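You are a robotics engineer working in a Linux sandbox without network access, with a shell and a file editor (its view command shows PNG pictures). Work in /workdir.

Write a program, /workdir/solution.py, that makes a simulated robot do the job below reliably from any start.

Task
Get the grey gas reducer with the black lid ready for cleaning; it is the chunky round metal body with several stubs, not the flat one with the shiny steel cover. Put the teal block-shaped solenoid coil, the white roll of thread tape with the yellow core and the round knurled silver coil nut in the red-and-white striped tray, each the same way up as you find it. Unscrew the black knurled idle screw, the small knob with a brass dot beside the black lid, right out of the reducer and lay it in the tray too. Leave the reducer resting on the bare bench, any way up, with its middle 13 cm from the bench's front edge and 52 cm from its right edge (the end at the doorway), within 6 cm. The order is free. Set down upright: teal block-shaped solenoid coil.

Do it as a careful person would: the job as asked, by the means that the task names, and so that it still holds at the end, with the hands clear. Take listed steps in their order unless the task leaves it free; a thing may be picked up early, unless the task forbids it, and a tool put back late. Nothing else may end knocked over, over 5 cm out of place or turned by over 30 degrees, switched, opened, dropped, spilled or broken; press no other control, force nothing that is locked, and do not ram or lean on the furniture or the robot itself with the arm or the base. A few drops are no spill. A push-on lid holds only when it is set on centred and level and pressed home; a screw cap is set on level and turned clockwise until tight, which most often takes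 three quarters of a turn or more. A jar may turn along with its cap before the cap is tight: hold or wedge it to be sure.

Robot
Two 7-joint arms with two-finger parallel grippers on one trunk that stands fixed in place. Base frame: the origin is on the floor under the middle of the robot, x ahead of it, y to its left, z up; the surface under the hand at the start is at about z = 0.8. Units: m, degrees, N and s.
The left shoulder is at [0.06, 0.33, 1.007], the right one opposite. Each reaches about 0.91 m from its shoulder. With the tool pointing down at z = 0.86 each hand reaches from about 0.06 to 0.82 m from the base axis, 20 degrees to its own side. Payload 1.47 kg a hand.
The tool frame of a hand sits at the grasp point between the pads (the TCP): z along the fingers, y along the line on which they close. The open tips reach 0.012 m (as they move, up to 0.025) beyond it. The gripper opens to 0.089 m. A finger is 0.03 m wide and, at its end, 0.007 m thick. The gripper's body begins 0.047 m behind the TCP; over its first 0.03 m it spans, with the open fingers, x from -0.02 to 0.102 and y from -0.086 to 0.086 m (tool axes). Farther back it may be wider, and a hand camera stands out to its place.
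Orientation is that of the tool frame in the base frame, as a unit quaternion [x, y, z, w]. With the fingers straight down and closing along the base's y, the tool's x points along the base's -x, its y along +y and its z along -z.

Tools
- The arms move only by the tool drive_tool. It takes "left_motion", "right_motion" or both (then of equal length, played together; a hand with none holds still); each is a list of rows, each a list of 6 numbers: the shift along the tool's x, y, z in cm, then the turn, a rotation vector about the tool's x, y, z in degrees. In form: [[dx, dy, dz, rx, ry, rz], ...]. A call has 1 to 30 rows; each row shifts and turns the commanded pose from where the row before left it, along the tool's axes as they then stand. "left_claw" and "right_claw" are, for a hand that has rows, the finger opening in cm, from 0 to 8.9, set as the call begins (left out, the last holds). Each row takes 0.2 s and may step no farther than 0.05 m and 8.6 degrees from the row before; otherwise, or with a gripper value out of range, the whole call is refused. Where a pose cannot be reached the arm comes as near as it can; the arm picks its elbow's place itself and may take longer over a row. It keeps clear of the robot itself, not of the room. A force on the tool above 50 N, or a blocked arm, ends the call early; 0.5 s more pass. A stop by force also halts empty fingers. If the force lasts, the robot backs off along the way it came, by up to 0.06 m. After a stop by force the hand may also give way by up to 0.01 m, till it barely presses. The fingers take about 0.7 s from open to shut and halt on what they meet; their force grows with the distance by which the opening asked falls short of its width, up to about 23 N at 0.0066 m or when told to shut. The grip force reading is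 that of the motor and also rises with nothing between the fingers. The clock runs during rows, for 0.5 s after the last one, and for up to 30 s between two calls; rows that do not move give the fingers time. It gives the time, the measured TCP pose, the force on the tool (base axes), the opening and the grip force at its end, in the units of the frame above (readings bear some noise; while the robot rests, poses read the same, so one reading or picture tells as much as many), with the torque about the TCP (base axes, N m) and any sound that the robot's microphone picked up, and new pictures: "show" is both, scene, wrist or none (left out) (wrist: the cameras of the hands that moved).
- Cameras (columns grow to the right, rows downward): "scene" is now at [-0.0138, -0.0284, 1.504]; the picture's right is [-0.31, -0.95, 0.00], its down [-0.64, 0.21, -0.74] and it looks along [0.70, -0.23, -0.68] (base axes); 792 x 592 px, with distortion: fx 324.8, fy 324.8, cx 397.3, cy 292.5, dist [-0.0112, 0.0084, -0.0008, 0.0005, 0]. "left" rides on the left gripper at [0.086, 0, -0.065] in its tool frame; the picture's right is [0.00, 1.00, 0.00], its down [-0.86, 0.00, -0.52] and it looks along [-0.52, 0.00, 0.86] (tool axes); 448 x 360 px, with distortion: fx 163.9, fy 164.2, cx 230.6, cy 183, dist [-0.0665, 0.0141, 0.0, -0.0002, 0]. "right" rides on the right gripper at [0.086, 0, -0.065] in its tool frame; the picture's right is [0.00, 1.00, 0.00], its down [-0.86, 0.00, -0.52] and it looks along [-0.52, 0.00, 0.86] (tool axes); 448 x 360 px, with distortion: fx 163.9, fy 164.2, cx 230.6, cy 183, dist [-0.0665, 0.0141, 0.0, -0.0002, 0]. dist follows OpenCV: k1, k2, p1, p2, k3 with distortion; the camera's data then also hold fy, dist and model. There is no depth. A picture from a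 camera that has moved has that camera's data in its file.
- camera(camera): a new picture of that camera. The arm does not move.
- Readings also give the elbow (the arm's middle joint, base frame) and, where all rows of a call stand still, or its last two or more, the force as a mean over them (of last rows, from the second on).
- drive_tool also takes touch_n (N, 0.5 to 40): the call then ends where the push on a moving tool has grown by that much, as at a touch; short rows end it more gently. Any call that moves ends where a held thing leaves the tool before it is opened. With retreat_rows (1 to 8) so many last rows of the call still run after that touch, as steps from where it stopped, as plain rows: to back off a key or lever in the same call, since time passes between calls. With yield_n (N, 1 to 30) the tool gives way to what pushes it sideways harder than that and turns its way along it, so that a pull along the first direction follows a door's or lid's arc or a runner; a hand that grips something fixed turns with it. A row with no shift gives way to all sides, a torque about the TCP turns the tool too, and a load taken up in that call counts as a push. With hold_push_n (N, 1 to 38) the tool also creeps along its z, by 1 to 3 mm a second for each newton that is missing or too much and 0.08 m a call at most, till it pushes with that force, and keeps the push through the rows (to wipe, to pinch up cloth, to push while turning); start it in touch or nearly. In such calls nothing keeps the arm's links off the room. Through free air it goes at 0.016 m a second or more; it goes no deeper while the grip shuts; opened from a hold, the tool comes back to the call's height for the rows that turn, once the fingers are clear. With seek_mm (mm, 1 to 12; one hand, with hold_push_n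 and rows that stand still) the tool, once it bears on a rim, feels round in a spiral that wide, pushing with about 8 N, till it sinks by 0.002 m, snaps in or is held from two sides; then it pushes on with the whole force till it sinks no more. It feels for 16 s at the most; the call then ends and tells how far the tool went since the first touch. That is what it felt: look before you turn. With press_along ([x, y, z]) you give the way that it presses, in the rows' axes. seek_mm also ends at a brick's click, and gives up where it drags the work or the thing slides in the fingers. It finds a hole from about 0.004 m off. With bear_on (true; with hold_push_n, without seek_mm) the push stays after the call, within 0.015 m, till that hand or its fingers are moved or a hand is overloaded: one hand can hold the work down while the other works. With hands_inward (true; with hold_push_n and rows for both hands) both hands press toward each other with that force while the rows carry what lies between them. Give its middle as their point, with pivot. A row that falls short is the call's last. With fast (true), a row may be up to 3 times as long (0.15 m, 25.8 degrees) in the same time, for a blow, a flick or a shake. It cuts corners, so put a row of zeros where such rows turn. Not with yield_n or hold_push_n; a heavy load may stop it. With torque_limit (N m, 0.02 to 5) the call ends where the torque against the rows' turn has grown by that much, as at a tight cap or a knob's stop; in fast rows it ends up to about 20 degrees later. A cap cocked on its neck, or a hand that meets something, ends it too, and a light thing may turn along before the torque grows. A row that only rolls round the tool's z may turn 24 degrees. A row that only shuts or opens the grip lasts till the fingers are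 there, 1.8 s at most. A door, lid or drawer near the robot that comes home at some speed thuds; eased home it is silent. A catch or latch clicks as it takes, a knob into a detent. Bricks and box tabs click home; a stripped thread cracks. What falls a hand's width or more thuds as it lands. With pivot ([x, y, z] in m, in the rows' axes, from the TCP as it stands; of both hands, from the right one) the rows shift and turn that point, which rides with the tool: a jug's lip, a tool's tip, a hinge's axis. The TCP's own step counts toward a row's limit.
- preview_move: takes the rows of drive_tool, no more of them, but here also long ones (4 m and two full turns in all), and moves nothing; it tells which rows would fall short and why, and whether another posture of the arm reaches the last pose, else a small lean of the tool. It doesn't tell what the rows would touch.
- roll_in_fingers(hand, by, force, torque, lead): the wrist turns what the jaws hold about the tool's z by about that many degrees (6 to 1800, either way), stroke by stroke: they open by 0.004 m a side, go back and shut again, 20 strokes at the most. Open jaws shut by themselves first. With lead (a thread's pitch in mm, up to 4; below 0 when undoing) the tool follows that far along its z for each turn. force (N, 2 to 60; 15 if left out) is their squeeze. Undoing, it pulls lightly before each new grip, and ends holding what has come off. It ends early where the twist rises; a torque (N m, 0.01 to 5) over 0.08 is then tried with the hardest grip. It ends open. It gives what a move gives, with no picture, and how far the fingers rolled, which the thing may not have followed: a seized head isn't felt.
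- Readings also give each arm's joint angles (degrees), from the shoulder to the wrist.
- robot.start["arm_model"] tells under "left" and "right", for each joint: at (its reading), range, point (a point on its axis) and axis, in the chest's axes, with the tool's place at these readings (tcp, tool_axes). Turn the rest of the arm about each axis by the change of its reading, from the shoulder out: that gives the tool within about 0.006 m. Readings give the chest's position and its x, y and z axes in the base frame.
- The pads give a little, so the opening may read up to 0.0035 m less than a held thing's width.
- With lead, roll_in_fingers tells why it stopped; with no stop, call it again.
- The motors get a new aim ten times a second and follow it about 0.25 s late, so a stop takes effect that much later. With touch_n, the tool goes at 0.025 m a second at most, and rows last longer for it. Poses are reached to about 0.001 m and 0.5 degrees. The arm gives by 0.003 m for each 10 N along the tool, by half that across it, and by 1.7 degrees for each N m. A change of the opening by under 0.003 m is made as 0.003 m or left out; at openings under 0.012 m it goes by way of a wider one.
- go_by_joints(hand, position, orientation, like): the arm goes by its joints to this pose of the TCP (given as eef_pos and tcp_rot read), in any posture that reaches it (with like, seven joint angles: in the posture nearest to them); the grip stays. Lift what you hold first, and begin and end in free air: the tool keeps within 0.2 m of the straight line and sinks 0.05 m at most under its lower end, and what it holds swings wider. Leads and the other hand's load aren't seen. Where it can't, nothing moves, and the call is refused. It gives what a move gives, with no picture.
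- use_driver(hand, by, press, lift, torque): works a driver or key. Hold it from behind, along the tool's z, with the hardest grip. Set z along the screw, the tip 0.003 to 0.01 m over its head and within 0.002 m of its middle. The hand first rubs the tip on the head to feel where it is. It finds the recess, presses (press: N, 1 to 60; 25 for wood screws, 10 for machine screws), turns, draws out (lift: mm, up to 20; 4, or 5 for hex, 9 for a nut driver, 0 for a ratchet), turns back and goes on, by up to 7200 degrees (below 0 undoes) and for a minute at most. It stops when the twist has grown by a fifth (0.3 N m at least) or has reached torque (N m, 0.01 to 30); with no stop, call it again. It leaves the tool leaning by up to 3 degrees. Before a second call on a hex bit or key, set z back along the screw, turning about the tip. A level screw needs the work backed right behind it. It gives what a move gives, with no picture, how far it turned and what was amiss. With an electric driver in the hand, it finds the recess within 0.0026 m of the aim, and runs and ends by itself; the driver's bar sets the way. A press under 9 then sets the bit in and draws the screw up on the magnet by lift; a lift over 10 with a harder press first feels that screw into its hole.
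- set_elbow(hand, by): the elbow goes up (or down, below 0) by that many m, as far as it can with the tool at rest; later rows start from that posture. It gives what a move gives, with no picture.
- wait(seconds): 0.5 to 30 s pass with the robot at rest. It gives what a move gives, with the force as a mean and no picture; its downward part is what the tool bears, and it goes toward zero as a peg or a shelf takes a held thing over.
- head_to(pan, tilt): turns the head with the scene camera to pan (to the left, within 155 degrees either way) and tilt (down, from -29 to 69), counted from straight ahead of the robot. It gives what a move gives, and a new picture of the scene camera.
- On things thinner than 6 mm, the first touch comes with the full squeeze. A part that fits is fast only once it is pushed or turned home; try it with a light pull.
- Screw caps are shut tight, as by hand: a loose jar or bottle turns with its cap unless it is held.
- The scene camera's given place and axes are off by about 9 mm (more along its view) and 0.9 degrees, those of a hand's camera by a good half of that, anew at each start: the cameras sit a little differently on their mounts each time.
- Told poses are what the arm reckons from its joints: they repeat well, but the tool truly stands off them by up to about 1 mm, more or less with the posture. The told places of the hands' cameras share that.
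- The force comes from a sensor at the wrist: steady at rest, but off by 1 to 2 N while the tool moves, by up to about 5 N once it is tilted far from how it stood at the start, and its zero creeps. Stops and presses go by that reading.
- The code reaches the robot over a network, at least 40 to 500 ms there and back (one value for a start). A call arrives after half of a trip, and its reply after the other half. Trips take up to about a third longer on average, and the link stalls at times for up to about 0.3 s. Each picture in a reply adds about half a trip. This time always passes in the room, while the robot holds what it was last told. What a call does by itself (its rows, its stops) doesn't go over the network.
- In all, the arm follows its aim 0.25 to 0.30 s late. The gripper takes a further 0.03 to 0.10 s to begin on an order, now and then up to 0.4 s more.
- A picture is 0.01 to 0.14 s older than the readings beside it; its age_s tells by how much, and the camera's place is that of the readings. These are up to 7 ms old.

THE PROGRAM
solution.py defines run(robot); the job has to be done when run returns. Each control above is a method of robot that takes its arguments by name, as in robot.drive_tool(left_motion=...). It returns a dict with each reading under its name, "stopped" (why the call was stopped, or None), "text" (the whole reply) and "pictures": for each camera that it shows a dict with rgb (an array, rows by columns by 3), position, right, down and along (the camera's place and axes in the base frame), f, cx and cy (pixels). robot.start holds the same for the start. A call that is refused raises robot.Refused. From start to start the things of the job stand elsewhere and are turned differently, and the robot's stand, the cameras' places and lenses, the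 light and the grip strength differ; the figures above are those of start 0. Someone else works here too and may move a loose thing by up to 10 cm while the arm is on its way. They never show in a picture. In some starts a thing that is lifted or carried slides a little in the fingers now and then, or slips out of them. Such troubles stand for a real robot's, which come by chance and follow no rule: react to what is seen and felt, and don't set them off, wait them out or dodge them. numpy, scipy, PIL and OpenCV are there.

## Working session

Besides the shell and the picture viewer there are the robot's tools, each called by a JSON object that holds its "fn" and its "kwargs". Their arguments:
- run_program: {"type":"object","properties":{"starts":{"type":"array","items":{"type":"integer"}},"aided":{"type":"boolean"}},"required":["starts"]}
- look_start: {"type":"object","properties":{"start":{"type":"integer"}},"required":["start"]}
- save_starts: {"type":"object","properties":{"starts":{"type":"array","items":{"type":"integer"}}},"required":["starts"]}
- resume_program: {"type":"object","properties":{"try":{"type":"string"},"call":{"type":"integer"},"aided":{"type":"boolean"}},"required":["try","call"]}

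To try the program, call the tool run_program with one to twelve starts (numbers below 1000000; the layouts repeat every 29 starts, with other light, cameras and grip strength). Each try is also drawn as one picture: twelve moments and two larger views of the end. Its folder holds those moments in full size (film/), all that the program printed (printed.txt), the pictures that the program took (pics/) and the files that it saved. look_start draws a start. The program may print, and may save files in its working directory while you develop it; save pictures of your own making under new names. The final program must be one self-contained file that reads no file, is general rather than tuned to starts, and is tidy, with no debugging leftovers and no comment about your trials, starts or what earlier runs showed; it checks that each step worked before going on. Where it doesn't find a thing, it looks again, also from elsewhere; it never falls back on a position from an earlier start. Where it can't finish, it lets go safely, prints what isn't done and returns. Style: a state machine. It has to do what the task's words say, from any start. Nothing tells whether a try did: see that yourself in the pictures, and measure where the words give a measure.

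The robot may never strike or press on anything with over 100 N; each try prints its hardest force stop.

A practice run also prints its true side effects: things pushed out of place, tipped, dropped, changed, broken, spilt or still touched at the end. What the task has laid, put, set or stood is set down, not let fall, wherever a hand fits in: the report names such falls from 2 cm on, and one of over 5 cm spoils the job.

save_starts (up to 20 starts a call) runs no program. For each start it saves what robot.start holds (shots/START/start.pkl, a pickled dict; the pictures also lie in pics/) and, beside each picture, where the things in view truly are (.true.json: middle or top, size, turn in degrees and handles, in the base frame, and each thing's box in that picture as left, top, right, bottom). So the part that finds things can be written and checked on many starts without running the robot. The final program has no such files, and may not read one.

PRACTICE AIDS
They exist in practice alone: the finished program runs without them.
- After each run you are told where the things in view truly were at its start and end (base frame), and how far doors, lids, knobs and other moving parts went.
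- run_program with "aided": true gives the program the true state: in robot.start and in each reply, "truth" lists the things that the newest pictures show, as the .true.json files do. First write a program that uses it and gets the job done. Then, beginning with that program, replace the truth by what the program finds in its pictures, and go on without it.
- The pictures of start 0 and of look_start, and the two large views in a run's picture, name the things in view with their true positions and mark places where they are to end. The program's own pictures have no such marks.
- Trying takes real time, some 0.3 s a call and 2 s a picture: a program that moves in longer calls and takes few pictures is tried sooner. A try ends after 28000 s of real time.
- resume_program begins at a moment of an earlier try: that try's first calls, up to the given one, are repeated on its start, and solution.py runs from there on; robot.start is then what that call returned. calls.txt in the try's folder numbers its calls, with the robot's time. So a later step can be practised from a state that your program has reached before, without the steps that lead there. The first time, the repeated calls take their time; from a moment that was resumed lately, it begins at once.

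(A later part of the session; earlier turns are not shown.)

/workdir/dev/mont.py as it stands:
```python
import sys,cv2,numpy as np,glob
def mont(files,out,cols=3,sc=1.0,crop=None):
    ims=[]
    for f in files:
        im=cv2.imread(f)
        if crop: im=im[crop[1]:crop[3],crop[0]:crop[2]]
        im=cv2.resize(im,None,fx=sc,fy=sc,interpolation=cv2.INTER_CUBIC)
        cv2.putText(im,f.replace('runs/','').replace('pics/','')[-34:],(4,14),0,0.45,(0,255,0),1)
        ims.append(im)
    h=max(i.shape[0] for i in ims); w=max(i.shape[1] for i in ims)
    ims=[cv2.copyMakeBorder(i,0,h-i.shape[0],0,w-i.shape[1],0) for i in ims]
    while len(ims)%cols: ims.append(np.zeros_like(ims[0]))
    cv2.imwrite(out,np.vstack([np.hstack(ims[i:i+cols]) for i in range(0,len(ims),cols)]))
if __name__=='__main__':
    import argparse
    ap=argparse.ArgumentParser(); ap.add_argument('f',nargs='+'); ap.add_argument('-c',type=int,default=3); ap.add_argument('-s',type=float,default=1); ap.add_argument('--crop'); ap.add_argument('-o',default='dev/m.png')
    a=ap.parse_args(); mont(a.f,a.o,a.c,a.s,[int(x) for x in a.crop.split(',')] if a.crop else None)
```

```bash
cd /workdir; d=$(ls -d runs/* | tail -1); cut -c1-900 $d/printed.txt; python3 dev/mont.py shots/{0..23}/pics/000_right.png -c 6 -s 1 --crop 90,60,370,280
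```

```text
{'stopped': None, 'text': 'right hand would fall short: row 2, 3 (row 2: the arm is stretched; short by 0.204 m and 0.0 degrees; no clear posture reaches the last pose from here)', 'right hand would fall short': 'row 2, 3 (row 2: the arm is stretched; short by 0.204 m and 0.0 degrees; no clear posture reaches the last pose from here)', 'truth': [{'name': 'teal solenoid coil', 'centre': [0.545, -0.052, 0.825], 'size': [0.036, 0.051, 0.04], 'yaw': -125.0, 'tilt': 0, 'foot_top_z': [0.805, 0.844]}, {'name': 'striped card tray', 'top': [0.36, -0.12, 0.802], 'size': [0.17, 0.09], 'yaw': -90.0}, {'name': 'thread tape spool', 'centre': [0.531, 0.036, 0.813], 'size': [0.056, 0.053, 0.016], 'yaw': 76.0, 'tilt': 0, 'foot_top_z': [0.805, 0.821]}, {'name': 'knurled coil nut', 'centre': [0.605, -0.11, 0.811], 'size': [0.022, 0.019, 0.013], 'yaw': -90.0, 'tilt': 0, 'foot_top_z': [0.805, 0.818]}, {'name
{'stopped': None, 'text': 'every row is in reach', 'every row is in reach': '', 'truth': [{'name': 'teal solenoid coil', 'centre': [0.545, -0.052, 0.825], 'size': [0.036, 0.051, 0.04], 'yaw': -125.0, 'tilt': 0, 'foot_top_z': [0.805, 0.844]}, {'name': 'striped card tray', 'top': [0.36, -0.12, 0.802], 'size': [0.17, 0.09], 'yaw': -90.0}, {'name': 'thread tape spool', 'centre': [0.531, 0.036, 0.813], 'size': [0.056, 0.053, 0.016], 'yaw': 76.0, 'tilt': 0, 'foot_top_z': [0.805, 0.821]}, {'name': 'knurled coil nut', 'centre': [0.605, -0.11, 0.811], 'size': [0.022, 0.019, 0.013], 'yaw': -90.0, 'tilt': 0, 'foot_top_z': [0.805, 0.818]}, {'name': 'black-lidded gas reducer', 'centre': [0.683, 0.032, 0.857], 'size': [0.171, 0.127, 0.188], 'yaw': 168.0, 'tilt': 61, 'foot_top_z': [0.756, 0.959]}, {'name': 'bench front strip', 'top': [0.36, 0.23, 0.8], 'size': [1.16, 0.25], 'yaw': -90.0},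 {'name': 'str
{'stopped': None, 'text': 'every row is in reach', 'every row is in reach': '', 'truth': [{'name': 'teal solenoid coil', 'centre': [0.545, -0.052, 0.825], 'size': [0.036, 0.051, 0.04], 'yaw': -125.0, 'tilt': 0, 'foot_top_z': [0.805, 0.844]}, {'name': 'striped card tray', 'top': [0.36, -0.12, 0.802], 'size': [0.17, 0.09], 'yaw': -90.0}, {'name': 'thread tape spool', 'centre': [0.531, 0.036, 0.813], 'size': [0.056, 0.053, 0.016], 'yaw': 76.0, 'tilt': 0, 'foot_top_z': [0.805, 0.821]}, {'name': 'knurled coil nut', 'centre': [0.605, -0.11, 0.811], 'size': [0.022, 0.019, 0.013], 'yaw': -90.0, 'tilt': 0, 'foot_top_z': [0.805, 0.818]}, {'name': 'black-lidded gas reducer', 'centre': [0.683, 0.032, 0.857], 'size': [0.171, 0.127, 0.188], 'yaw': 168.0, 'tilt': 61, 'foot_top_z': [0.756, 0.959]}, {'name': 'bench front strip', 'top': [0.36, 0.23, 0.8], 'size': [1.16, 0.25], 'yaw': -90.0}, {'name': 'str
{'stopped': None, 'text': 'every row is in reach', 'every row is in reach': '', 'truth': [{'name': 'teal solenoid coil', 'centre': [0.545, -0.052, 0.825], 'size': [0.036, 0.051, 0.04], 'yaw': -125.0, 'tilt': 0, 'foot_top_z': [0.805, 0.844]}, {'name': 'striped card tray', 'top': [0.36, -0.12, 0.802], 'size': [0.17, 0.09], 'yaw': -90.0}, {'name': 'thread tape spool', 'centre': [0.531, 0.036, 0.813], 'size': [0.056, 0.053, 0.016], 'yaw': 76.0, 'tilt': 0, 'foot_top_z': [0.805, 0.821]}, {'name': 'knurled coil nut', 'centre': [0.605, -0.11, 0.811], 'size': [0.022, 0.019, 0.013], 'yaw': -90.0, 'tilt': 0, 'foot_top_z': [0.805, 0.818]}, {'name': 'black-lidded gas reducer', 'centre': [0.683, 0.032, 0.857], 'size': [0.171, 0.127, 0.188], 'yaw': 168.0, 'tilt': 61, 'foot_top_z': [0.756, 0.959]}, {'name': 'bench front strip', 'top': [0.36, 0.23, 0.8], 'size': [1.16, 0.25], 'yaw': -90.0},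 {'name': 'str
go left [0.3  0.45 1.15] err [-0.3 -0.4  0.2] 0.36 F [0.1, -0.6, -0.1] T [0.07, 0.01, 0.02] open 0.0889 0.1 J [51.7, -58.3, -34.1, 116.0, -31.2, 113.8, -161.7]
[0.004, 0, 0, 0, 0, 0.04] [-1.999998e-04  3.000000e-01 -9.999980e-02] [ 1.03129516e-03 -1.35599540e-17  1.03129516e+00]
[0.014, 0, 0, 0, 0, 0.14] [3.50322574 0.13697097 0.09299677] [ 4.58377400e-03 -1.14594350e-04  4.58480535e+00]
[0.1, 0, 0, 0, 0, 0.004] [29.05540717  0.15734239  0.24198658] [0. 0. 0.]
go right [0.36 0.08 0.9 ] err [-0.9  0.   0.3] 0.26 F [0.3, 0.0, 0.6] T [-0.01, 0.06, -0.01] open 0.0889 0.0 J [72.2, 11.9, -19.4, 114.4, 4.8, 54.6, -123.9]
go right [0.36 0.08 0.85] err [-0.5  0.3  0. ] 0.34 F [0.1, 0.0, 0.6] T [-0.01, 0.04, 0.0] open 0.0889 0.0 J [73.6, 16.5, -20.8, 117.8, 8.2, 46.7, -132.0]
stopped stopped in row 22 (right hand): the force on the tool changed by as much as was asked; the commanded pose now lies on the row's line, as far along as the tool got
go right [0.36 0.08 0.8 ] err [ 0.   0.4 12.2] 0.0 F [0.0, 0.0, 0.6] T [-0.02, 0.05, 0.0] open 0.0889 0.0 J [72.1, 20.6, -19.0, 119.1, 10.1, 41.5, -133.3]
{'stopped': "stopped in row 22 (right hand): the force on the tool changed by as much as was asked; the commanded pose now lies on the row's line, as far along as the tool got", 'time_s': 34.0, 'right_eef_pos': [0.36, 0.0804, 0.8122], 'right_tcp_rot': [0.0, 1.0, 0.003, 0.0], 'right_force': [0.0, 0.0, 0.6], 'right_torque': [-0.02, 0.05, 0.0], 'right_opening': 0.0889, 'right_grip_force': 0.0, "right joints allow a turn about the tool's z of": [340.0, -50.0], 'stopped in row 22 (right hand)': "the force on the tool changed by as much as was asked; the commanded pose now lies on the row's line, as far along as the tool got"}
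[ 0.          0.00599995 -0.999982  ]
go right [0.36 0.08 0.9 ] err [-0.3 -0.4 -0.1] 0.16 F [0.3, -0.1, -0.1] T [0.01, 0.06, 0.0] open 0.0889 0.2 J [72.1, 11.6, -19.3, 114.9, 4.9, 53.8, -129.7]
go right [0.36 0.08 0.85] err [-0.3  0.4  0.7] 0.11 F [0.1, -0.1, 0.3] T [0.01, 0.03, 0.01] open 0.0647 0.1 J [70.8, 16.3, -17.8, 117.5, 6.7, 47.1, -130.8]
stopped stopped in row 18 (right hand): the force on the tool changed by as much as was asked; the commanded pose now lies on the row's line, as far along as the tool got
go right [0.36 0.08 0.8 ] err [-0.4  0.5 19.7] 0.11 F [0.2, 0.1, 0.6] T [0.0, 0.01, 0.0] open 0.0647 0.0 J [71.9, 19.8, -18.7, 118.8, 9.2, 42.7, -132.6]
{'stopped': "stopped in row 18 (right hand): the force on the tool changed by as much as was asked; the commanded pose now lies on the row's line, as far along as the tool got", 'time_s': 41.3, 'right_eef_pos': [0.3596, 0.0805, 0.8197], 'right_tcp_rot': [0.0, 1.0, 0.0, 0.0], 'right_force': [0.2, 0.1, 0.6], 'right_torque': [0.0, 0.01, 0.0], 'right_opening': 0.0647, 'right_grip_force': 0.0, "right joints allow a turn about the tool's z of": [340.0, -50.0], 'stopped in row 18 (right hand)': "the force on the tool changed by as much as was asked; the commanded pose now lies on the row's line, as far along as the tool got"}
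[ 0.  0. -1.]
go right [0.36 0.08 0.9 ] err [-0.1 -0.7 -0.3] 0.16 F [-0.1, 0.1, 0.0] T [-0.02, 0.0, 0.0] open 0.0647 0.1 J [71.7, 11.9, -18.9, 114.5, 4.7, 54.5, -129.6]
go right [0.36 0.08 0.85] err [0.3 0.8 0.7] 0.26 F [0.2, 0.0, 0.3] T [0.0, 0.04, 0.0] open 0.04 0.1 J [70.3, 16.5, -17.4, 117.1, 6.6, 47.4, -130.9]
stopped stopped in row 15 (right hand): the force on the tool changed by as much as was asked; the commanded pose now lies on the row's line, as far along as the tool got
go right [0.36 0.08 0.8 ] err [ 0.2  0.4 24. ] 0.11 F [-0.2, -0.4, 0.7] T [0.03, 0.02, 0.01] open 0.04 0.0 J [71.9, 19.5, -18.9, 118.3, 9.0, 43.7, -132.5]
{'stopped': "stopped in row 15 (right hand): the force on the tool changed by as much as was asked; the commanded pose now lies on the row's line, as far along as the tool got", 'time_s': 48.0, 'right_eef_pos': [0.3602, 0.0804, 0.824], 'right_tcp_rot': [0.0, 1.0, -0.001, -0.001], 'right_force': [-0.2, -0.4, 0.7], 'right_torque': [0.03, 0.02, 0.01], 'right_opening': 0.04, 'right_grip_force': 0.0, "right joints allow a turn about the tool's z of": [340.0, -50.0], 'stopped in row 15 (right hand)': "the force on the tool changed by as much as was asked; the commanded pose now lies on the row's line, as far along as the tool got"}
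[-0.002    -0.002    -0.999996]
go right [0.36 0.08 0.9 ] err [-0.1 -0.2 -0.8] 0.0 F [0.0, -0.1, -0.6] T [0.0, 0.02, 0.01] open 0.04 0.0 J [71.8, 12.0, -19.0, 114.4, 4.8, 54.4, -129.6]
go right [0.36 0.08 0.85] err [0.3 0.1 0.7] 0.26 F [-0.2, 0.2, -0.1] T [-0.03, -0.03, 0.0] open 0.02 0.1 J [70.4, 16.5, -17.5, 117.2, 6.6, 47.4, -130.9]
stopped stopped in row 15 (right hand): the force on the tool changed by as much as was asked; the commanded pose now lies on the row's line, as far along as the tool got
go right [0.36 0.08 0.8 ] err [ 0.6 -0.2 25. ] 0.11 F [-0.2, -0.5, 0.7] T [0.0, 0.0, 0.01] open 0.02 0.1 J [69.5, 19.1, -16.5, 118.4, 7.7, 43.7, -131.7]
{'stopped': "stopped in row 15 (right hand): the force on the tool changed by as much as was asked; the commanded pose now lies on the row's line, as far along as the tool got", 'time_s': 54.5, 'right_eef_pos': [0.3606, 0.0798, 0.825], 'right_tcp_rot': [0.0, 1.0, -0.001, -0.001], 'right_force': [-0.2, -0.5, 0.7], 'right_torque': [0.0, 0.0, 0.01], 'right_opening': 0.02, 'right_grip_force': 0.1, "right joints allow a turn about the tool's z of": [340.0, -50.0], 'stopped in row 15 (right hand)': "the force on the tool changed by as much as was asked; the commanded pose now lies on the row's line, as far along as the tool got"}
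[-0.002    -0.002    -0.999996]
go right [0.36 0.08 0.9 ] err [-1.1 -0.6 -0.2] 0.41 F [0.2, 0.0, -0.2] T [0.0, 0.05, 0.01] open 0.02 0.0 J [69.4, 11.4, -16.4, 115.0, 3.9, 53.9, -129.0]
go right [0.36 0.08 0.85] err [0.9 0.9 0.7] 0.16 F [0.2, 0.0, 0.1] T [-0.01, 0.04, 0.0] open 0.0 18.3 J [68.0, 16.3, -15.0, 117.2, 5.7, 47.2, -130.3]
stopped stopped in row 15 (right hand): the force on the tool changed by as much as was asked; the commanded pose now lies on the row's line, as far along as the tool got
go right [0.36 0.08 0.8 ] err [ 0.4  0.7 24.2] 0.0 F [0.0, -0.2, 0.7] T [0.0, 0.02, 0.0] open 0.0 17.5 J [67.3, 19.0, -14.0, 118.4, 6.6, 43.3, -130.9]
{'stopped': "stopped in row 15 (right hand): the force on the tool changed by as much as was asked; the commanded pose now lies on the row's line, as far along as the tool got", 'time_s': 61.0, 'right_eef_pos': [0.3604, 0.0807, 0.8242], 'right_tcp_rot': [-0.001, 1.0, -0.001, 0.0], 'right_force': [0.0, -0.2, 0.7], 'right_torque': [0.0, 0.02, 0.0], 'right_opening': 0.0, 'right_grip_force': 17.5, "right joints allow a turn about the tool's z of": [340.0, -50.0], 'stopped in row 15 (right hand)': "the force on the tool changed by as much as was asked; the commanded pose now lies on the row's line, as far along as the tool got"}
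[ 1.999996e-06 -1.999996e-03 -9.999980e-01]
go right [0.36 0.08 0.9 ] err [-0.1 -0.7 -1.1] 0.11 F [0.2, -0.2, -0.4] T [0.02, 0.04, 0.01] open 0.0 17.1 J [66.9, 11.5, -13.9, 114.7, 3.3, 54.1, -128.7]
go right [0.36 0.08 0.85] err [0.5 0.6 1.4] 0.4 F [-0.2, -0.1, 0.4] T [0.01, -0.01, 0.01] open 0.02 0.0 J [75.1, 11.7, -17.2, 127.4, -24.8, 33.5, -101.8]
stopped stopped in row 13 (right hand): the force on the tool changed by as much as was asked; the commanded pose now lies on the row's line, as far along as the tool got
go right [0.36 0.08 0.8 ] err [ 0.2  0.6 28.8] 0.0 F [-0.1, -0.3, 0.9] T [-0.01, 0.04, 0.01] open 0.02 0.2 J [74.6, 14.5, -17.0, 128.1, -25.7, 30.1, -100.3]
{'stopped': "stopped in row 13 (right hand): the force on the tool changed by as much as was asked; the commanded pose now lies on the row's line, as far along as the tool got", 'time_s': 67.5, 'right_eef_pos': [0.3602, 0.0806, 0.8288], 'right_tcp_rot': [-0.002, 0.985, -0.001, 0.171], 'right_force': [-0.1, -0.3, 0.9], 'right_torque': [-0.01, 0.04, 0.01], 'right_opening': 0.02, 'right_grip_force': 0.2, "right joints allow a turn about the tool's z of": [330.0, -80.0], 'stopped in row 13 (right hand)': "the force on the tool changed by as much as was asked; the commanded pose now lies on the row's line, as far along as the tool got"}
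[ 0.3370523  -0.00128668 -0.94148505]
go right [0.36 0.08 0.9 ] err [-0.7 -0.7 -0.3] 0.11 F [-0.2, 0.0, 0.2] T [-0.01, -0.02, 0.01] open 0.02 0.0 J [74.0, 5.9, -15.1, 125.5, -23.7, 40.9, -104.3]
go right [0.36 0.08 0.85] err [0.5 0.4 0.4] 0.23 F [-0.2, -0.3, 0.1] T [-0.01, -0.04, 0.01] open 0.02 0.1 J [79.2, 8.0, -24.0, 144.5, 3.2, -1.7, 3.0]
stopped stopped in row 13 (right hand): the force on the tool changed by as much as was asked; the commanded pose now lies on the row's line, as far along as the tool got
go right [0.36 0.08 0.8 ] err [ 0.3 -0.4 29.5] 0.1 F [0.0, -0.5, 0.7] T [-0.02, -0.02, 0.01] open 0.02 0.1 J [71.5, 11.4, -15.8, 144.6, 6.0, -5.5, 0.6]
{'stopped': "stopped in row 13 (right hand): the force on the tool changed by as much as was asked; the commanded pose now lies on the row's line, as far along as the tool got", 'time_s': 77.0, 'right_eef_pos': [0.3603, 0.0796, 0.8295], 'right_tcp_rot': [0.875, 0.409, 0.236, -0.108], 'right_force': [0.0, -0.5, 0.7], 'right_torque': [-0.02, -0.02, 0.01], 'right_opening': 0.02, 'right_grip_force': 0.1, "right joints allow a turn about the tool's z of": [230.0, -240.0], 'stopped in row 13 (right hand)': "the force on the tool changed by as much as was asked; the commanded pose now lies on the row's line, as far along as the tool got"}
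[ 0.32456966  0.3819464  -0.86531583]
go right [0.36 0.08 0.9 ] err [-0.1  0.2 -1. ] 0.16 F [0.1, -0.5, -0.4] T [0.04, -0.01, 0.03] open 0.02 0.0 J [90.2, -0.6, -37.6, 142.9, -14.3, 7.7, 15.9]
go right [0.36 0.08 0.85] err [0.1 0.7 1.7] 0.25 F [-0.4, -0.2, 0.3] T [-0.04, -0.06, -0.02] open 0.02 0.1 J [115.8, 45.6, -69.6, 151.5, -25.2, -54.2, 53.4]
stopped stopped in row 15 (right hand): the force on the tool changed by as much as was asked; the commanded pose now lies on the row's line, as far along as the tool got
go right [0.36 0.08 0.8 ] err [ 0.2  0.1 26.5] 0.28 F [-0.5, -0.6, 0.6] T [-0.02, -0.08, -0.01] open 0.02 0.1 J [112.8, 51.2, -64.7, 150.4, -21.1, -58.1, 54.3]
{'stopped': "stopped in row 15 (right hand): the force on the tool changed by as much as was asked; the commanded pose now lies on the row's line, as far along as the tool got", 'time_s': 84.1, 'right_eef_pos': [0.3602, 0.0801, 0.8265], 'right_tcp_rot': [0.804, 0.374, 0.419, -0.195], 'right_force': [-0.5, -0.6, 0.6], 'right_torque': [-0.02, -0.08, -0.01], 'right_opening': 0.02, 'right_grip_force': 0.1, "right joints allow a turn about the tool's z of": [290.0, -50.0], 'stopped in row 15 (right hand)': "the force on the tool changed by as much as was asked; the commanded pose now lies on the row's line, as far along as the tool got"}
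[ 0.52795641  0.6270485  -0.57277588]
go right [0.36 0.08 0.95] err [ 0.1 -0.3 -0.2] 0.15 F [-0.2, -0.2, -0.3] T [-0.02, -0.08, -0.02] open 0.02 0.1 J [141.3, 26.3, -100.2, 152.0, -41.3, -34.8, 52.7]
time_s: 91.1
left_eef_pos: [0.2997, 0.4496, 1.1501]
left_tcp_rot: [0.0, 1.0, 0.0, -0.001]
left_force: [-0.1, 0.2, -0.2]
left_torque: [-0.03, -0.04, 0.0]
left_opening: 0.0889
left_grip_force: 0.0
left_joint angles: [51.7, -58.2, -34.0, 116.0, -31.3, 113.8, -161.7]
left_elbow: [-0.0569, 0.5259, 1.1979]
right_eef_pos: [0.5001, -0.2003, 1.0002]
right_tcp_rot: [-0.001, 1.0, -0.002, 0.0]
right_force: [0.6, 0.5, 0.0]
right_torque: [-0.06, 0.1, 0.01]
right_opening: 0.02
right_grip_force: 0.0
right_joint angles: [66.1, -4.8, -48.1, 114.9, -4.0, 68.4, -160.5]
right_elbow: [0.1001, -0.336, 1.3019]
chest position: [0.0, 0.0001, 1.0071]
chest axes: [[1.0, 0.0, 0.0], [0.0, 1.0, 0.0], [0.0, 0.0, 1.0]]
head pan, tilt: [-14.3, 50.3]
dict_keys(['stopped', 'text', 'time_s', 'left_eef_pos', 'left_tcp_rot', 'left_force', 'left_torque', 'left_opening', 'left_grip_force', 'left_joint angles', 'left_elbow', 'right_eef_pos', 'right_tcp_rot', 'right_force', 'right_torque', 'right_opening', 'right_grip_force', 'right_joint angles', 'right_elbow', 'chest position', 'chest axes', 'head pan, tilt', 'truth', 'pictures'])
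dict_keys(['stopped', 'text', 'taken', 'truth', 'pictures']) taken {'position': array([0.2132, 0.4499, 1.2154]), 'right': array([0.0014, 1.    , 0.0022]), 'down': array([ 0.8563, -0.0024,  0.5163]), 'along': array([ 0.5163,  0.0011, -0.8563]), 'f': 163.9, 'cx': 230.6, 'cy': 183.0, 'fy': 164.2, 'dist': array([-0.0665,  0.0141,  0.    , -0.0002,  0.    ]), 'model': 'radial', 'age_s': 0.109}
```

View /workdir/dev/m.png

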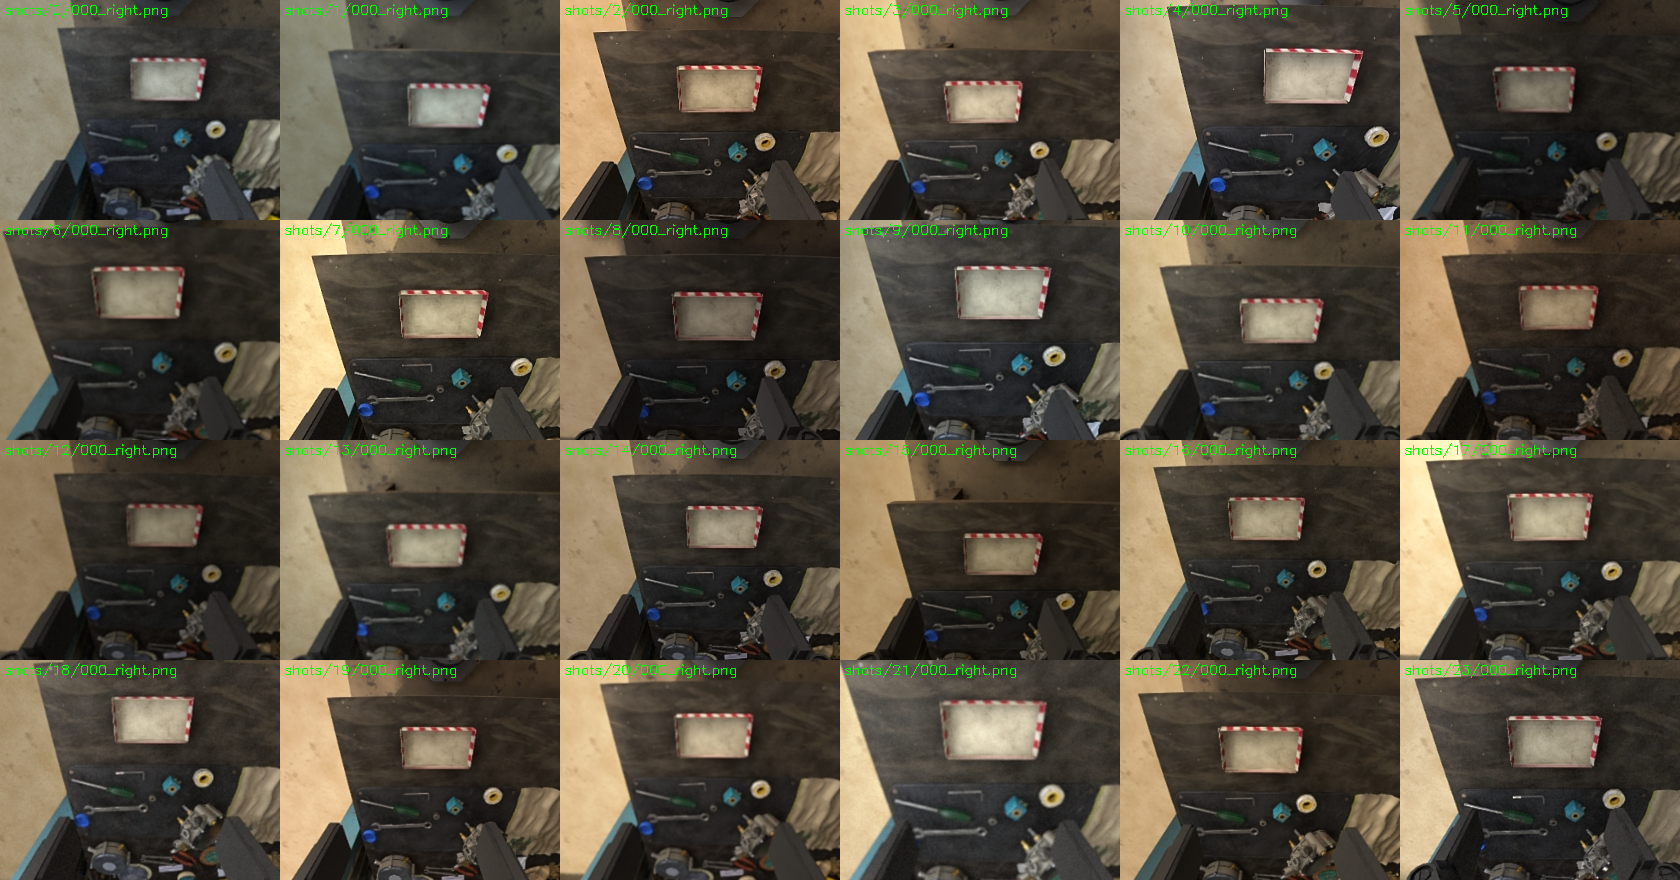

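```bash
cd /workdir; ls; ls dev; cat dev/base.py; cat dev/cam.py; cat dev/kin.py; cat dev/model.py
```

```text
dev
pics
runs
shots
solution.py
start0
base.py
c9.pkl
cam.py
e1.py
e2.py
e3.py
e4.py
e5.py
e6.py
e7.py
kin.py
m.png
model.py
mont.py
t1.py
t2.py
t3.py
tab.py
z.png
import numpy as np, cv2, pickle, json
from scipy.spatial.transform import Rotation as Rot

def unit(v):
    v=np.asarray(v,float); return v/np.linalg.norm(v)

def frame(z, x):
    z=unit(z); x=np.asarray(x,float); x=unit(x-z*(x@z)); return np.column_stack([x,np.cross(z,x),z])

CAM_POS=np.array([0.086,0,-0.065]); CAM_AL=unit([-0.518,0,0.855]); CAM_DOWN=unit([-0.855,0,-0.518])
def look_pose(target, cam, up_hint):
    """tool pose so that camera at cam looks at target; up_hint ~ direction of tool x"""
    al=unit(np.asarray(target)-cam)
    F=frame(al,up_hint); T=frame(CAM_AL,[1,0,0])
    R=F@T.T
    return np.asarray(cam)-R@CAM_POS,R

class Bot:
    def __init__(s,robot):
        s.r=robot; s.last=robot.start
    def pose(s,h):
        return np.array(s.last[h+'_eef_pos']),Rot.from_quat(s.last[h+'_tcp_rot']).as_matrix()
    def rows(s,p0,R0,p1,R1,step=0.04,ang=7.5,n=None):
        rv=Rot.from_matrix(R0.T@R1).as_rotvec()
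        n=n or max(1,int(np.ceil(max(np.linalg.norm(p1-p0)/step,np.degrees(np.linalg.norm(rv))/ang))))
        out=[];R=R0
        for i in range(n):
            out.append(list(R.T@(p1-p0)/n*100)+list(np.degrees(rv/n)))
            R=R@Rot.from_rotvec(rv/n).as_matrix()
        return out
    def go(s,h,p,R=None,claw=None,step=0.04,ang=7.5,**kw):
        p0,R0=s.pose(h); p=np.array(p,float)
        R=R0 if R is None else R
        rows=s.rows(p0,R0,p,R,step,ang)
        while rows:
            a={h+'_motion':rows[:30]}; rows=rows[30:]
            if claw is not None: a[h+'_claw']=claw
            s.last=s.r.drive_tool(**a,**kw)
            if s.last['stopped']: print('stopped',s.last['stopped']); break
        p1,R1=s.pose(h)
        print('go',h,np.round(p,3),'err',np.round((p1-p)*1000,1),round(np.degrees(Rot.from_matrix(R1.T@R).magnitude()),2),'F',s.last[h+'_force'],'T',s.last[h+'_torque'],'open',s.last[h+'_opening'],s.last[h+'_grip_force'],'J',s.last[h+'_joint angles'])
        return s.last
    def claw(s,h,c,n=1):
        s.last=s.r.drive_tool(**{h+'_motion':[[0]*6]*n,h+'_claw':c})
        print('claw',h,c,'F',s.last[h+'_force'],'T',s.last[h+'_torque'],'open',s.last[h+'_opening'],s.last[h+'_grip_force'])
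        return s.last
    def pic(s,c):
        r=s.r.camera(camera=c)
        s.truth=r.get('truth',[])
        return r['pictures'][c]
def local_frame(yaw,tilt=61):
    yaw=np.radians(yaw); t=np.radians(tilt)
    X=np.array([np.cos(yaw),np.sin(yaw),0]); Z=np.array([-np.sin(yaw)*np.sin(t),np.cos(yaw)*np.sin(t),np.cos(t)])
    return np.column_stack([X,np.cross(Z,X),Z])
def rz(a): return Rot.from_euler('z',a,degrees=True).as_matrix()
def ry(a): return Rot.from_euler('y',a,degrees=True).as_matrix()
def rx(a): return Rot.from_euler('x',a,degrees=True).as_matrix()
DOWN=frame([0,0,-1],[-1,0,0])
def tr(b,*names):
    for t in b.truth:
        if any(n in t['name'] for n in names) and 'centre' in t: print('   truth',t['name'],t['centre'],t['yaw'],t['tilt'])
import numpy as np, cv2, json, glob, itertools
from scipy.spatial.transform import Rotation as Rot
from scipy.optimize import least_squares
class V:
    def __init__(s,f):
        f=f[:-4] if f.endswith('.png') else f
        s.name=f; d=json.load(open(f+'.json')); s.d=d
        s.bgr=cv2.imread(f+'.png'); s.rgb=s.bgr[...,::-1]
        s.p0=np.array(d['position']); R=np.column_stack([d['right'],d['down'],d['along']])
        u,_,vt=np.linalg.svd(R); s.R0=u@vt
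        s.K=np.array([[d['f'],0,d['cx']],[0,d['fy'],d['cy']],[0,0,1]]); s.dist=np.array(d['dist'],float)
        s.cam=f.split('_')[-1]; s.fix(np.zeros(6))
    def fix(s,c):
        s.p=s.p0+s.R0@c[:3]; s.R=s.R0@Rot.from_rotvec(c[3:]).as_matrix()
    def proj(s,P):
        Q=(np.atleast_2d(P)-s.p)@s.R; x=Q[:,:2]/Q[:,2:]
        k1,k2,p1,p2,k3=s.dist; r2=(x**2).sum(1); g=1+k1*r2+k2*r2**2
        u=x[:,0]*g+2*p1*x[:,0]*x[:,1]+p2*(r2+2*x[:,0]**2); v=x[:,1]*g+p1*(r2+2*x[:,1]**2)+2*p2*x[:,0]*x[:,1]
        return np.column_stack([u*s.K[0,0]+s.K[0,2],v*s.K[1,1]+s.K[1,2]])
    def norm(s,uv):
        return cv2.undistortPointsIter(np.asarray(uv,float).reshape(-1,1,2),s.K,s.dist,None,None,(3,30,1e-9)).reshape(-1,2)
    def ray(s,uv):
        x=s.norm(uv); d=np.column_stack([x,np.ones(len(x))])@s.R.T
        return d/np.linalg.norm(d,axis=1,keepdims=True)
    def onz(s,uv,z):
        d=s.ray(uv); return s.p+d*((z-s.p[2])/d[:,2:])
def tri(obs):
    A=np.zeros((3,3));b=np.zeros(3)
    for v,uv in obs:
        d=v.ray(uv)[0]; M=np.eye(3)-np.outer(d,d); A+=M;b+=M@v.p
    P=np.linalg.solve(A,b)
    return P,[round(float(np.linalg.norm(v.proj(P)[0]-uv)),2) for v,uv in obs]
def calib(views,verbose=True):
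    sift=cv2.SIFT_create(contrastThreshold=0.015); F=[]
    for v in views:
        g=cv2.cvtColor(v.bgr,cv2.COLOR_BGR2GRAY); g=(255*(g/255.)**0.6).astype(np.uint8)
        m=np.zeros(g.shape,np.uint8); m[:245]=255
        k,d=sift.detectAndCompute(g,m); F.append((np.array([x.pt for x in k])-0.25,d))
    M=[]
    for i,j in itertools.combinations(range(len(views)),2):
        a,b=views[i],views[j]
        if np.linalg.norm(a.p0-b.p0)<0.02: continue
        mm=cv2.BFMatcher().knnMatch(F[i][1],F[j][1],k=2)
        g=[(m.queryIdx,m.trainIdx) for m,n in mm if m.distance<0.7*n.distance]
        if g:
            g=np.array(g); M.append((i,j,a.norm(F[i][0][g[:,0]]),b.norm(F[j][0][g[:,1]])))
    cams=sorted({v.cam for v in views})
    def res(x,prior=True):
        for v in views: k=cams.index(v.cam); v.fix(x[6*k:6*k+6])
        out=[]
        for i,j,xa,xb in M:
            a,b=views[i],views[j]
            da=np.column_stack([xa,np.ones(len(xa))])@a.R.T; db=np.column_stack([xb,np.ones(len(xb))])@b.R.T
            t=b.p-a.p; na=np.cross(t,db)@a.R; nb=np.cross(t,da)@b.R
            e=(np.cross(t,da)*db).sum(1)/np.sqrt((na[:,:2]**2).sum(1)+(nb[:,:2]**2).sum(1))
            out.append(e*164)
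        return np.concatenate(out)
    x=np.zeros(6*len(cams)); sg=np.tile([0.005]*3+[0.01]*3,len(cams))
    for fs in (2,0.5,0.3):
        r=least_squares(lambda x:np.concatenate([res(x),x/sg*0.3]),x,loss='cauchy',f_scale=fs,x_scale=sg); x=r.x
    e=res(x)
    if verbose:
        print('matches',len(e),'inl',(abs(e)<0.7).sum(),'med',np.median(abs(e)))
        sd=np.sqrt(np.diag(np.linalg.inv(r.jac.T@r.jac)))*0.3
        for k,c in enumerate(cams): print(c,np.round(x[6*k:6*k+3]*1000,2),np.round(np.degrees(x[6*k+3:6*k+6]),2),'sd',np.round(sd[6*k:6*k+3]*1000,2),np.round(np.degrees(sd[6*k+3:6*k+6]),2))
    return {c:x[6*k:6*k+6] for k,c in enumerate(cams)}
import numpy as np,pickle
from scipy.spatial.transform import Rotation as Rot
from scipy.optimize import least_squares
def rotm(a,t):
    K=np.array([[0,-a[2],a[1]],[a[2],0,-a[0]],[-a[1],a[0],0]]); return np.eye(3)+np.sin(t)*K+(1-np.cos(t))*K@K
class Arm:
    def __init__(s,start,h):
        m=start['arm_model'][h]; c=np.array(start['chest position']); A=np.array(start['chest axes']).T
        s.at=np.array(m['at']); s.rng=np.array(m['range']); s.pt=np.array(m['point'])@A.T+c; s.ax=np.array(m['axis'])@A.T
        s.ax/=np.linalg.norm(s.ax,axis=1,keepdims=True)
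        s.tcp=A@m['tcp']+c; s.R=A@np.array(m['tool_axes']).T
    def fk(s,q,full=False):
        R=np.eye(3);t=np.zeros(3);P=[];A=[]
        for a,p,d in zip(s.ax,s.pt,np.radians(q-s.at)):
            P.append(R@p+t);A.append(R@a)
            M=rotm(a,d); t=t+R@(p-M@p); R=R@M
        if full: return R@s.tcp+t,R@s.R,np.array(P),np.array(A)
        return R@s.tcp+t,R@s.R
    def ik(s,p,R,q0,it=60,margin=2):
        q=np.array(q0,float); lo,hi=s.rng[:,0]+margin,s.rng[:,1]-margin
        for _ in range(it):
            pp,RR,P,A=s.fk(q,True)
            e=np.concatenate([p-pp,0.25*Rot.from_matrix(R@RR.T).as_rotvec()])
            if np.linalg.norm(e)<2e-4: break
            J=np.vstack([np.cross(A,pp-P).T,0.25*A.T])
            for _ in range(3):
                dq=np.degrees(J.T@np.linalg.solve(J@J.T+2e-4*np.eye(6),e))
                bad=((q<=lo)&(dq<0))|((q>=hi)&(dq>0))
                if not bad.any(): break
                J[:,bad]=0
            dq*=min(1,15/max(1e-9,abs(dq).max())); q=np.clip(q+dq,lo,hi)
        return q,np.linalg.norm(e)
    def sols(s,p,R,n=30,seed=0):
        rg=np.random.default_rng(seed); out=[]
        for i in range(n):
            q,e=s.ik(p,R,s.at if i==0 else rg.uniform(s.rng[:,0],s.rng[:,1])*0.8)
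            out.append((e,q))
        return sorted(out,key=lambda x:x[0])
st=pickle.load(open('/workdir/shots/0/start.pkl','rb'))
ARM={h:Arm(st,h) for h in ('left','right')}
import numpy as np
# name, axis, centre(2 other coords), from, to, radius   (mm, local frame)
CX,CZ=3.5,-20.5
PARTS=[('drum','y',(CX,CZ),-48,2,69),('back','y',(CX,CZ),2,6,72),('lid','y',(CX,CZ),-58,-48,68),
('boss','y',(71.8,18.5),-59,4,13.7),('plug','y',(71.8,18.5),-63.5,-59,7),('neck','z',(71.8,-34.2),18,46,10.5),('knob','z',(71.8,-34.2),50,64.5,9.3),
('stub1','z',(40.5,-23),55,93,7.8),('stub2','z',(-33.5,-23),55,93,7.8),('base1','z',(40.5,-23),30,53,14),('base2','z',(-33.5,-23),30,53,14),
('port','z',(3.5,-23),50,66,12.5),('pin','y',(32.3,10.5),30,63.5,4),('pinb','y',(32.3,10.5),6,30,8),('nip','y',(-25,10),38,62,4),('nipb','y',(-25,10),6,30,10),
('sol','z',(-70,-34),35,80,6),('solf','z',(-70,-34),30,34,14)]
for k in range(6):
    a=np.radians(60*k); PARTS.append(('lug','y',(CX+73.3*np.cos(a),CZ+73.3*np.sin(a)),-52,6,5))
def circles(parts=PARTS):
    t=np.linspace(0,2*np.pi,60)
    for n,ax,c,a,b,r in parts:
        for h in (a,b):
            u=c[0]+r*np.cos(t); v=c[1]+r*np.sin(t); w=np.full_like(t,h)
            yield n,(np.column_stack([u,w,v]) if ax=='y' else np.column_stack([u,v,w]))/1000
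```

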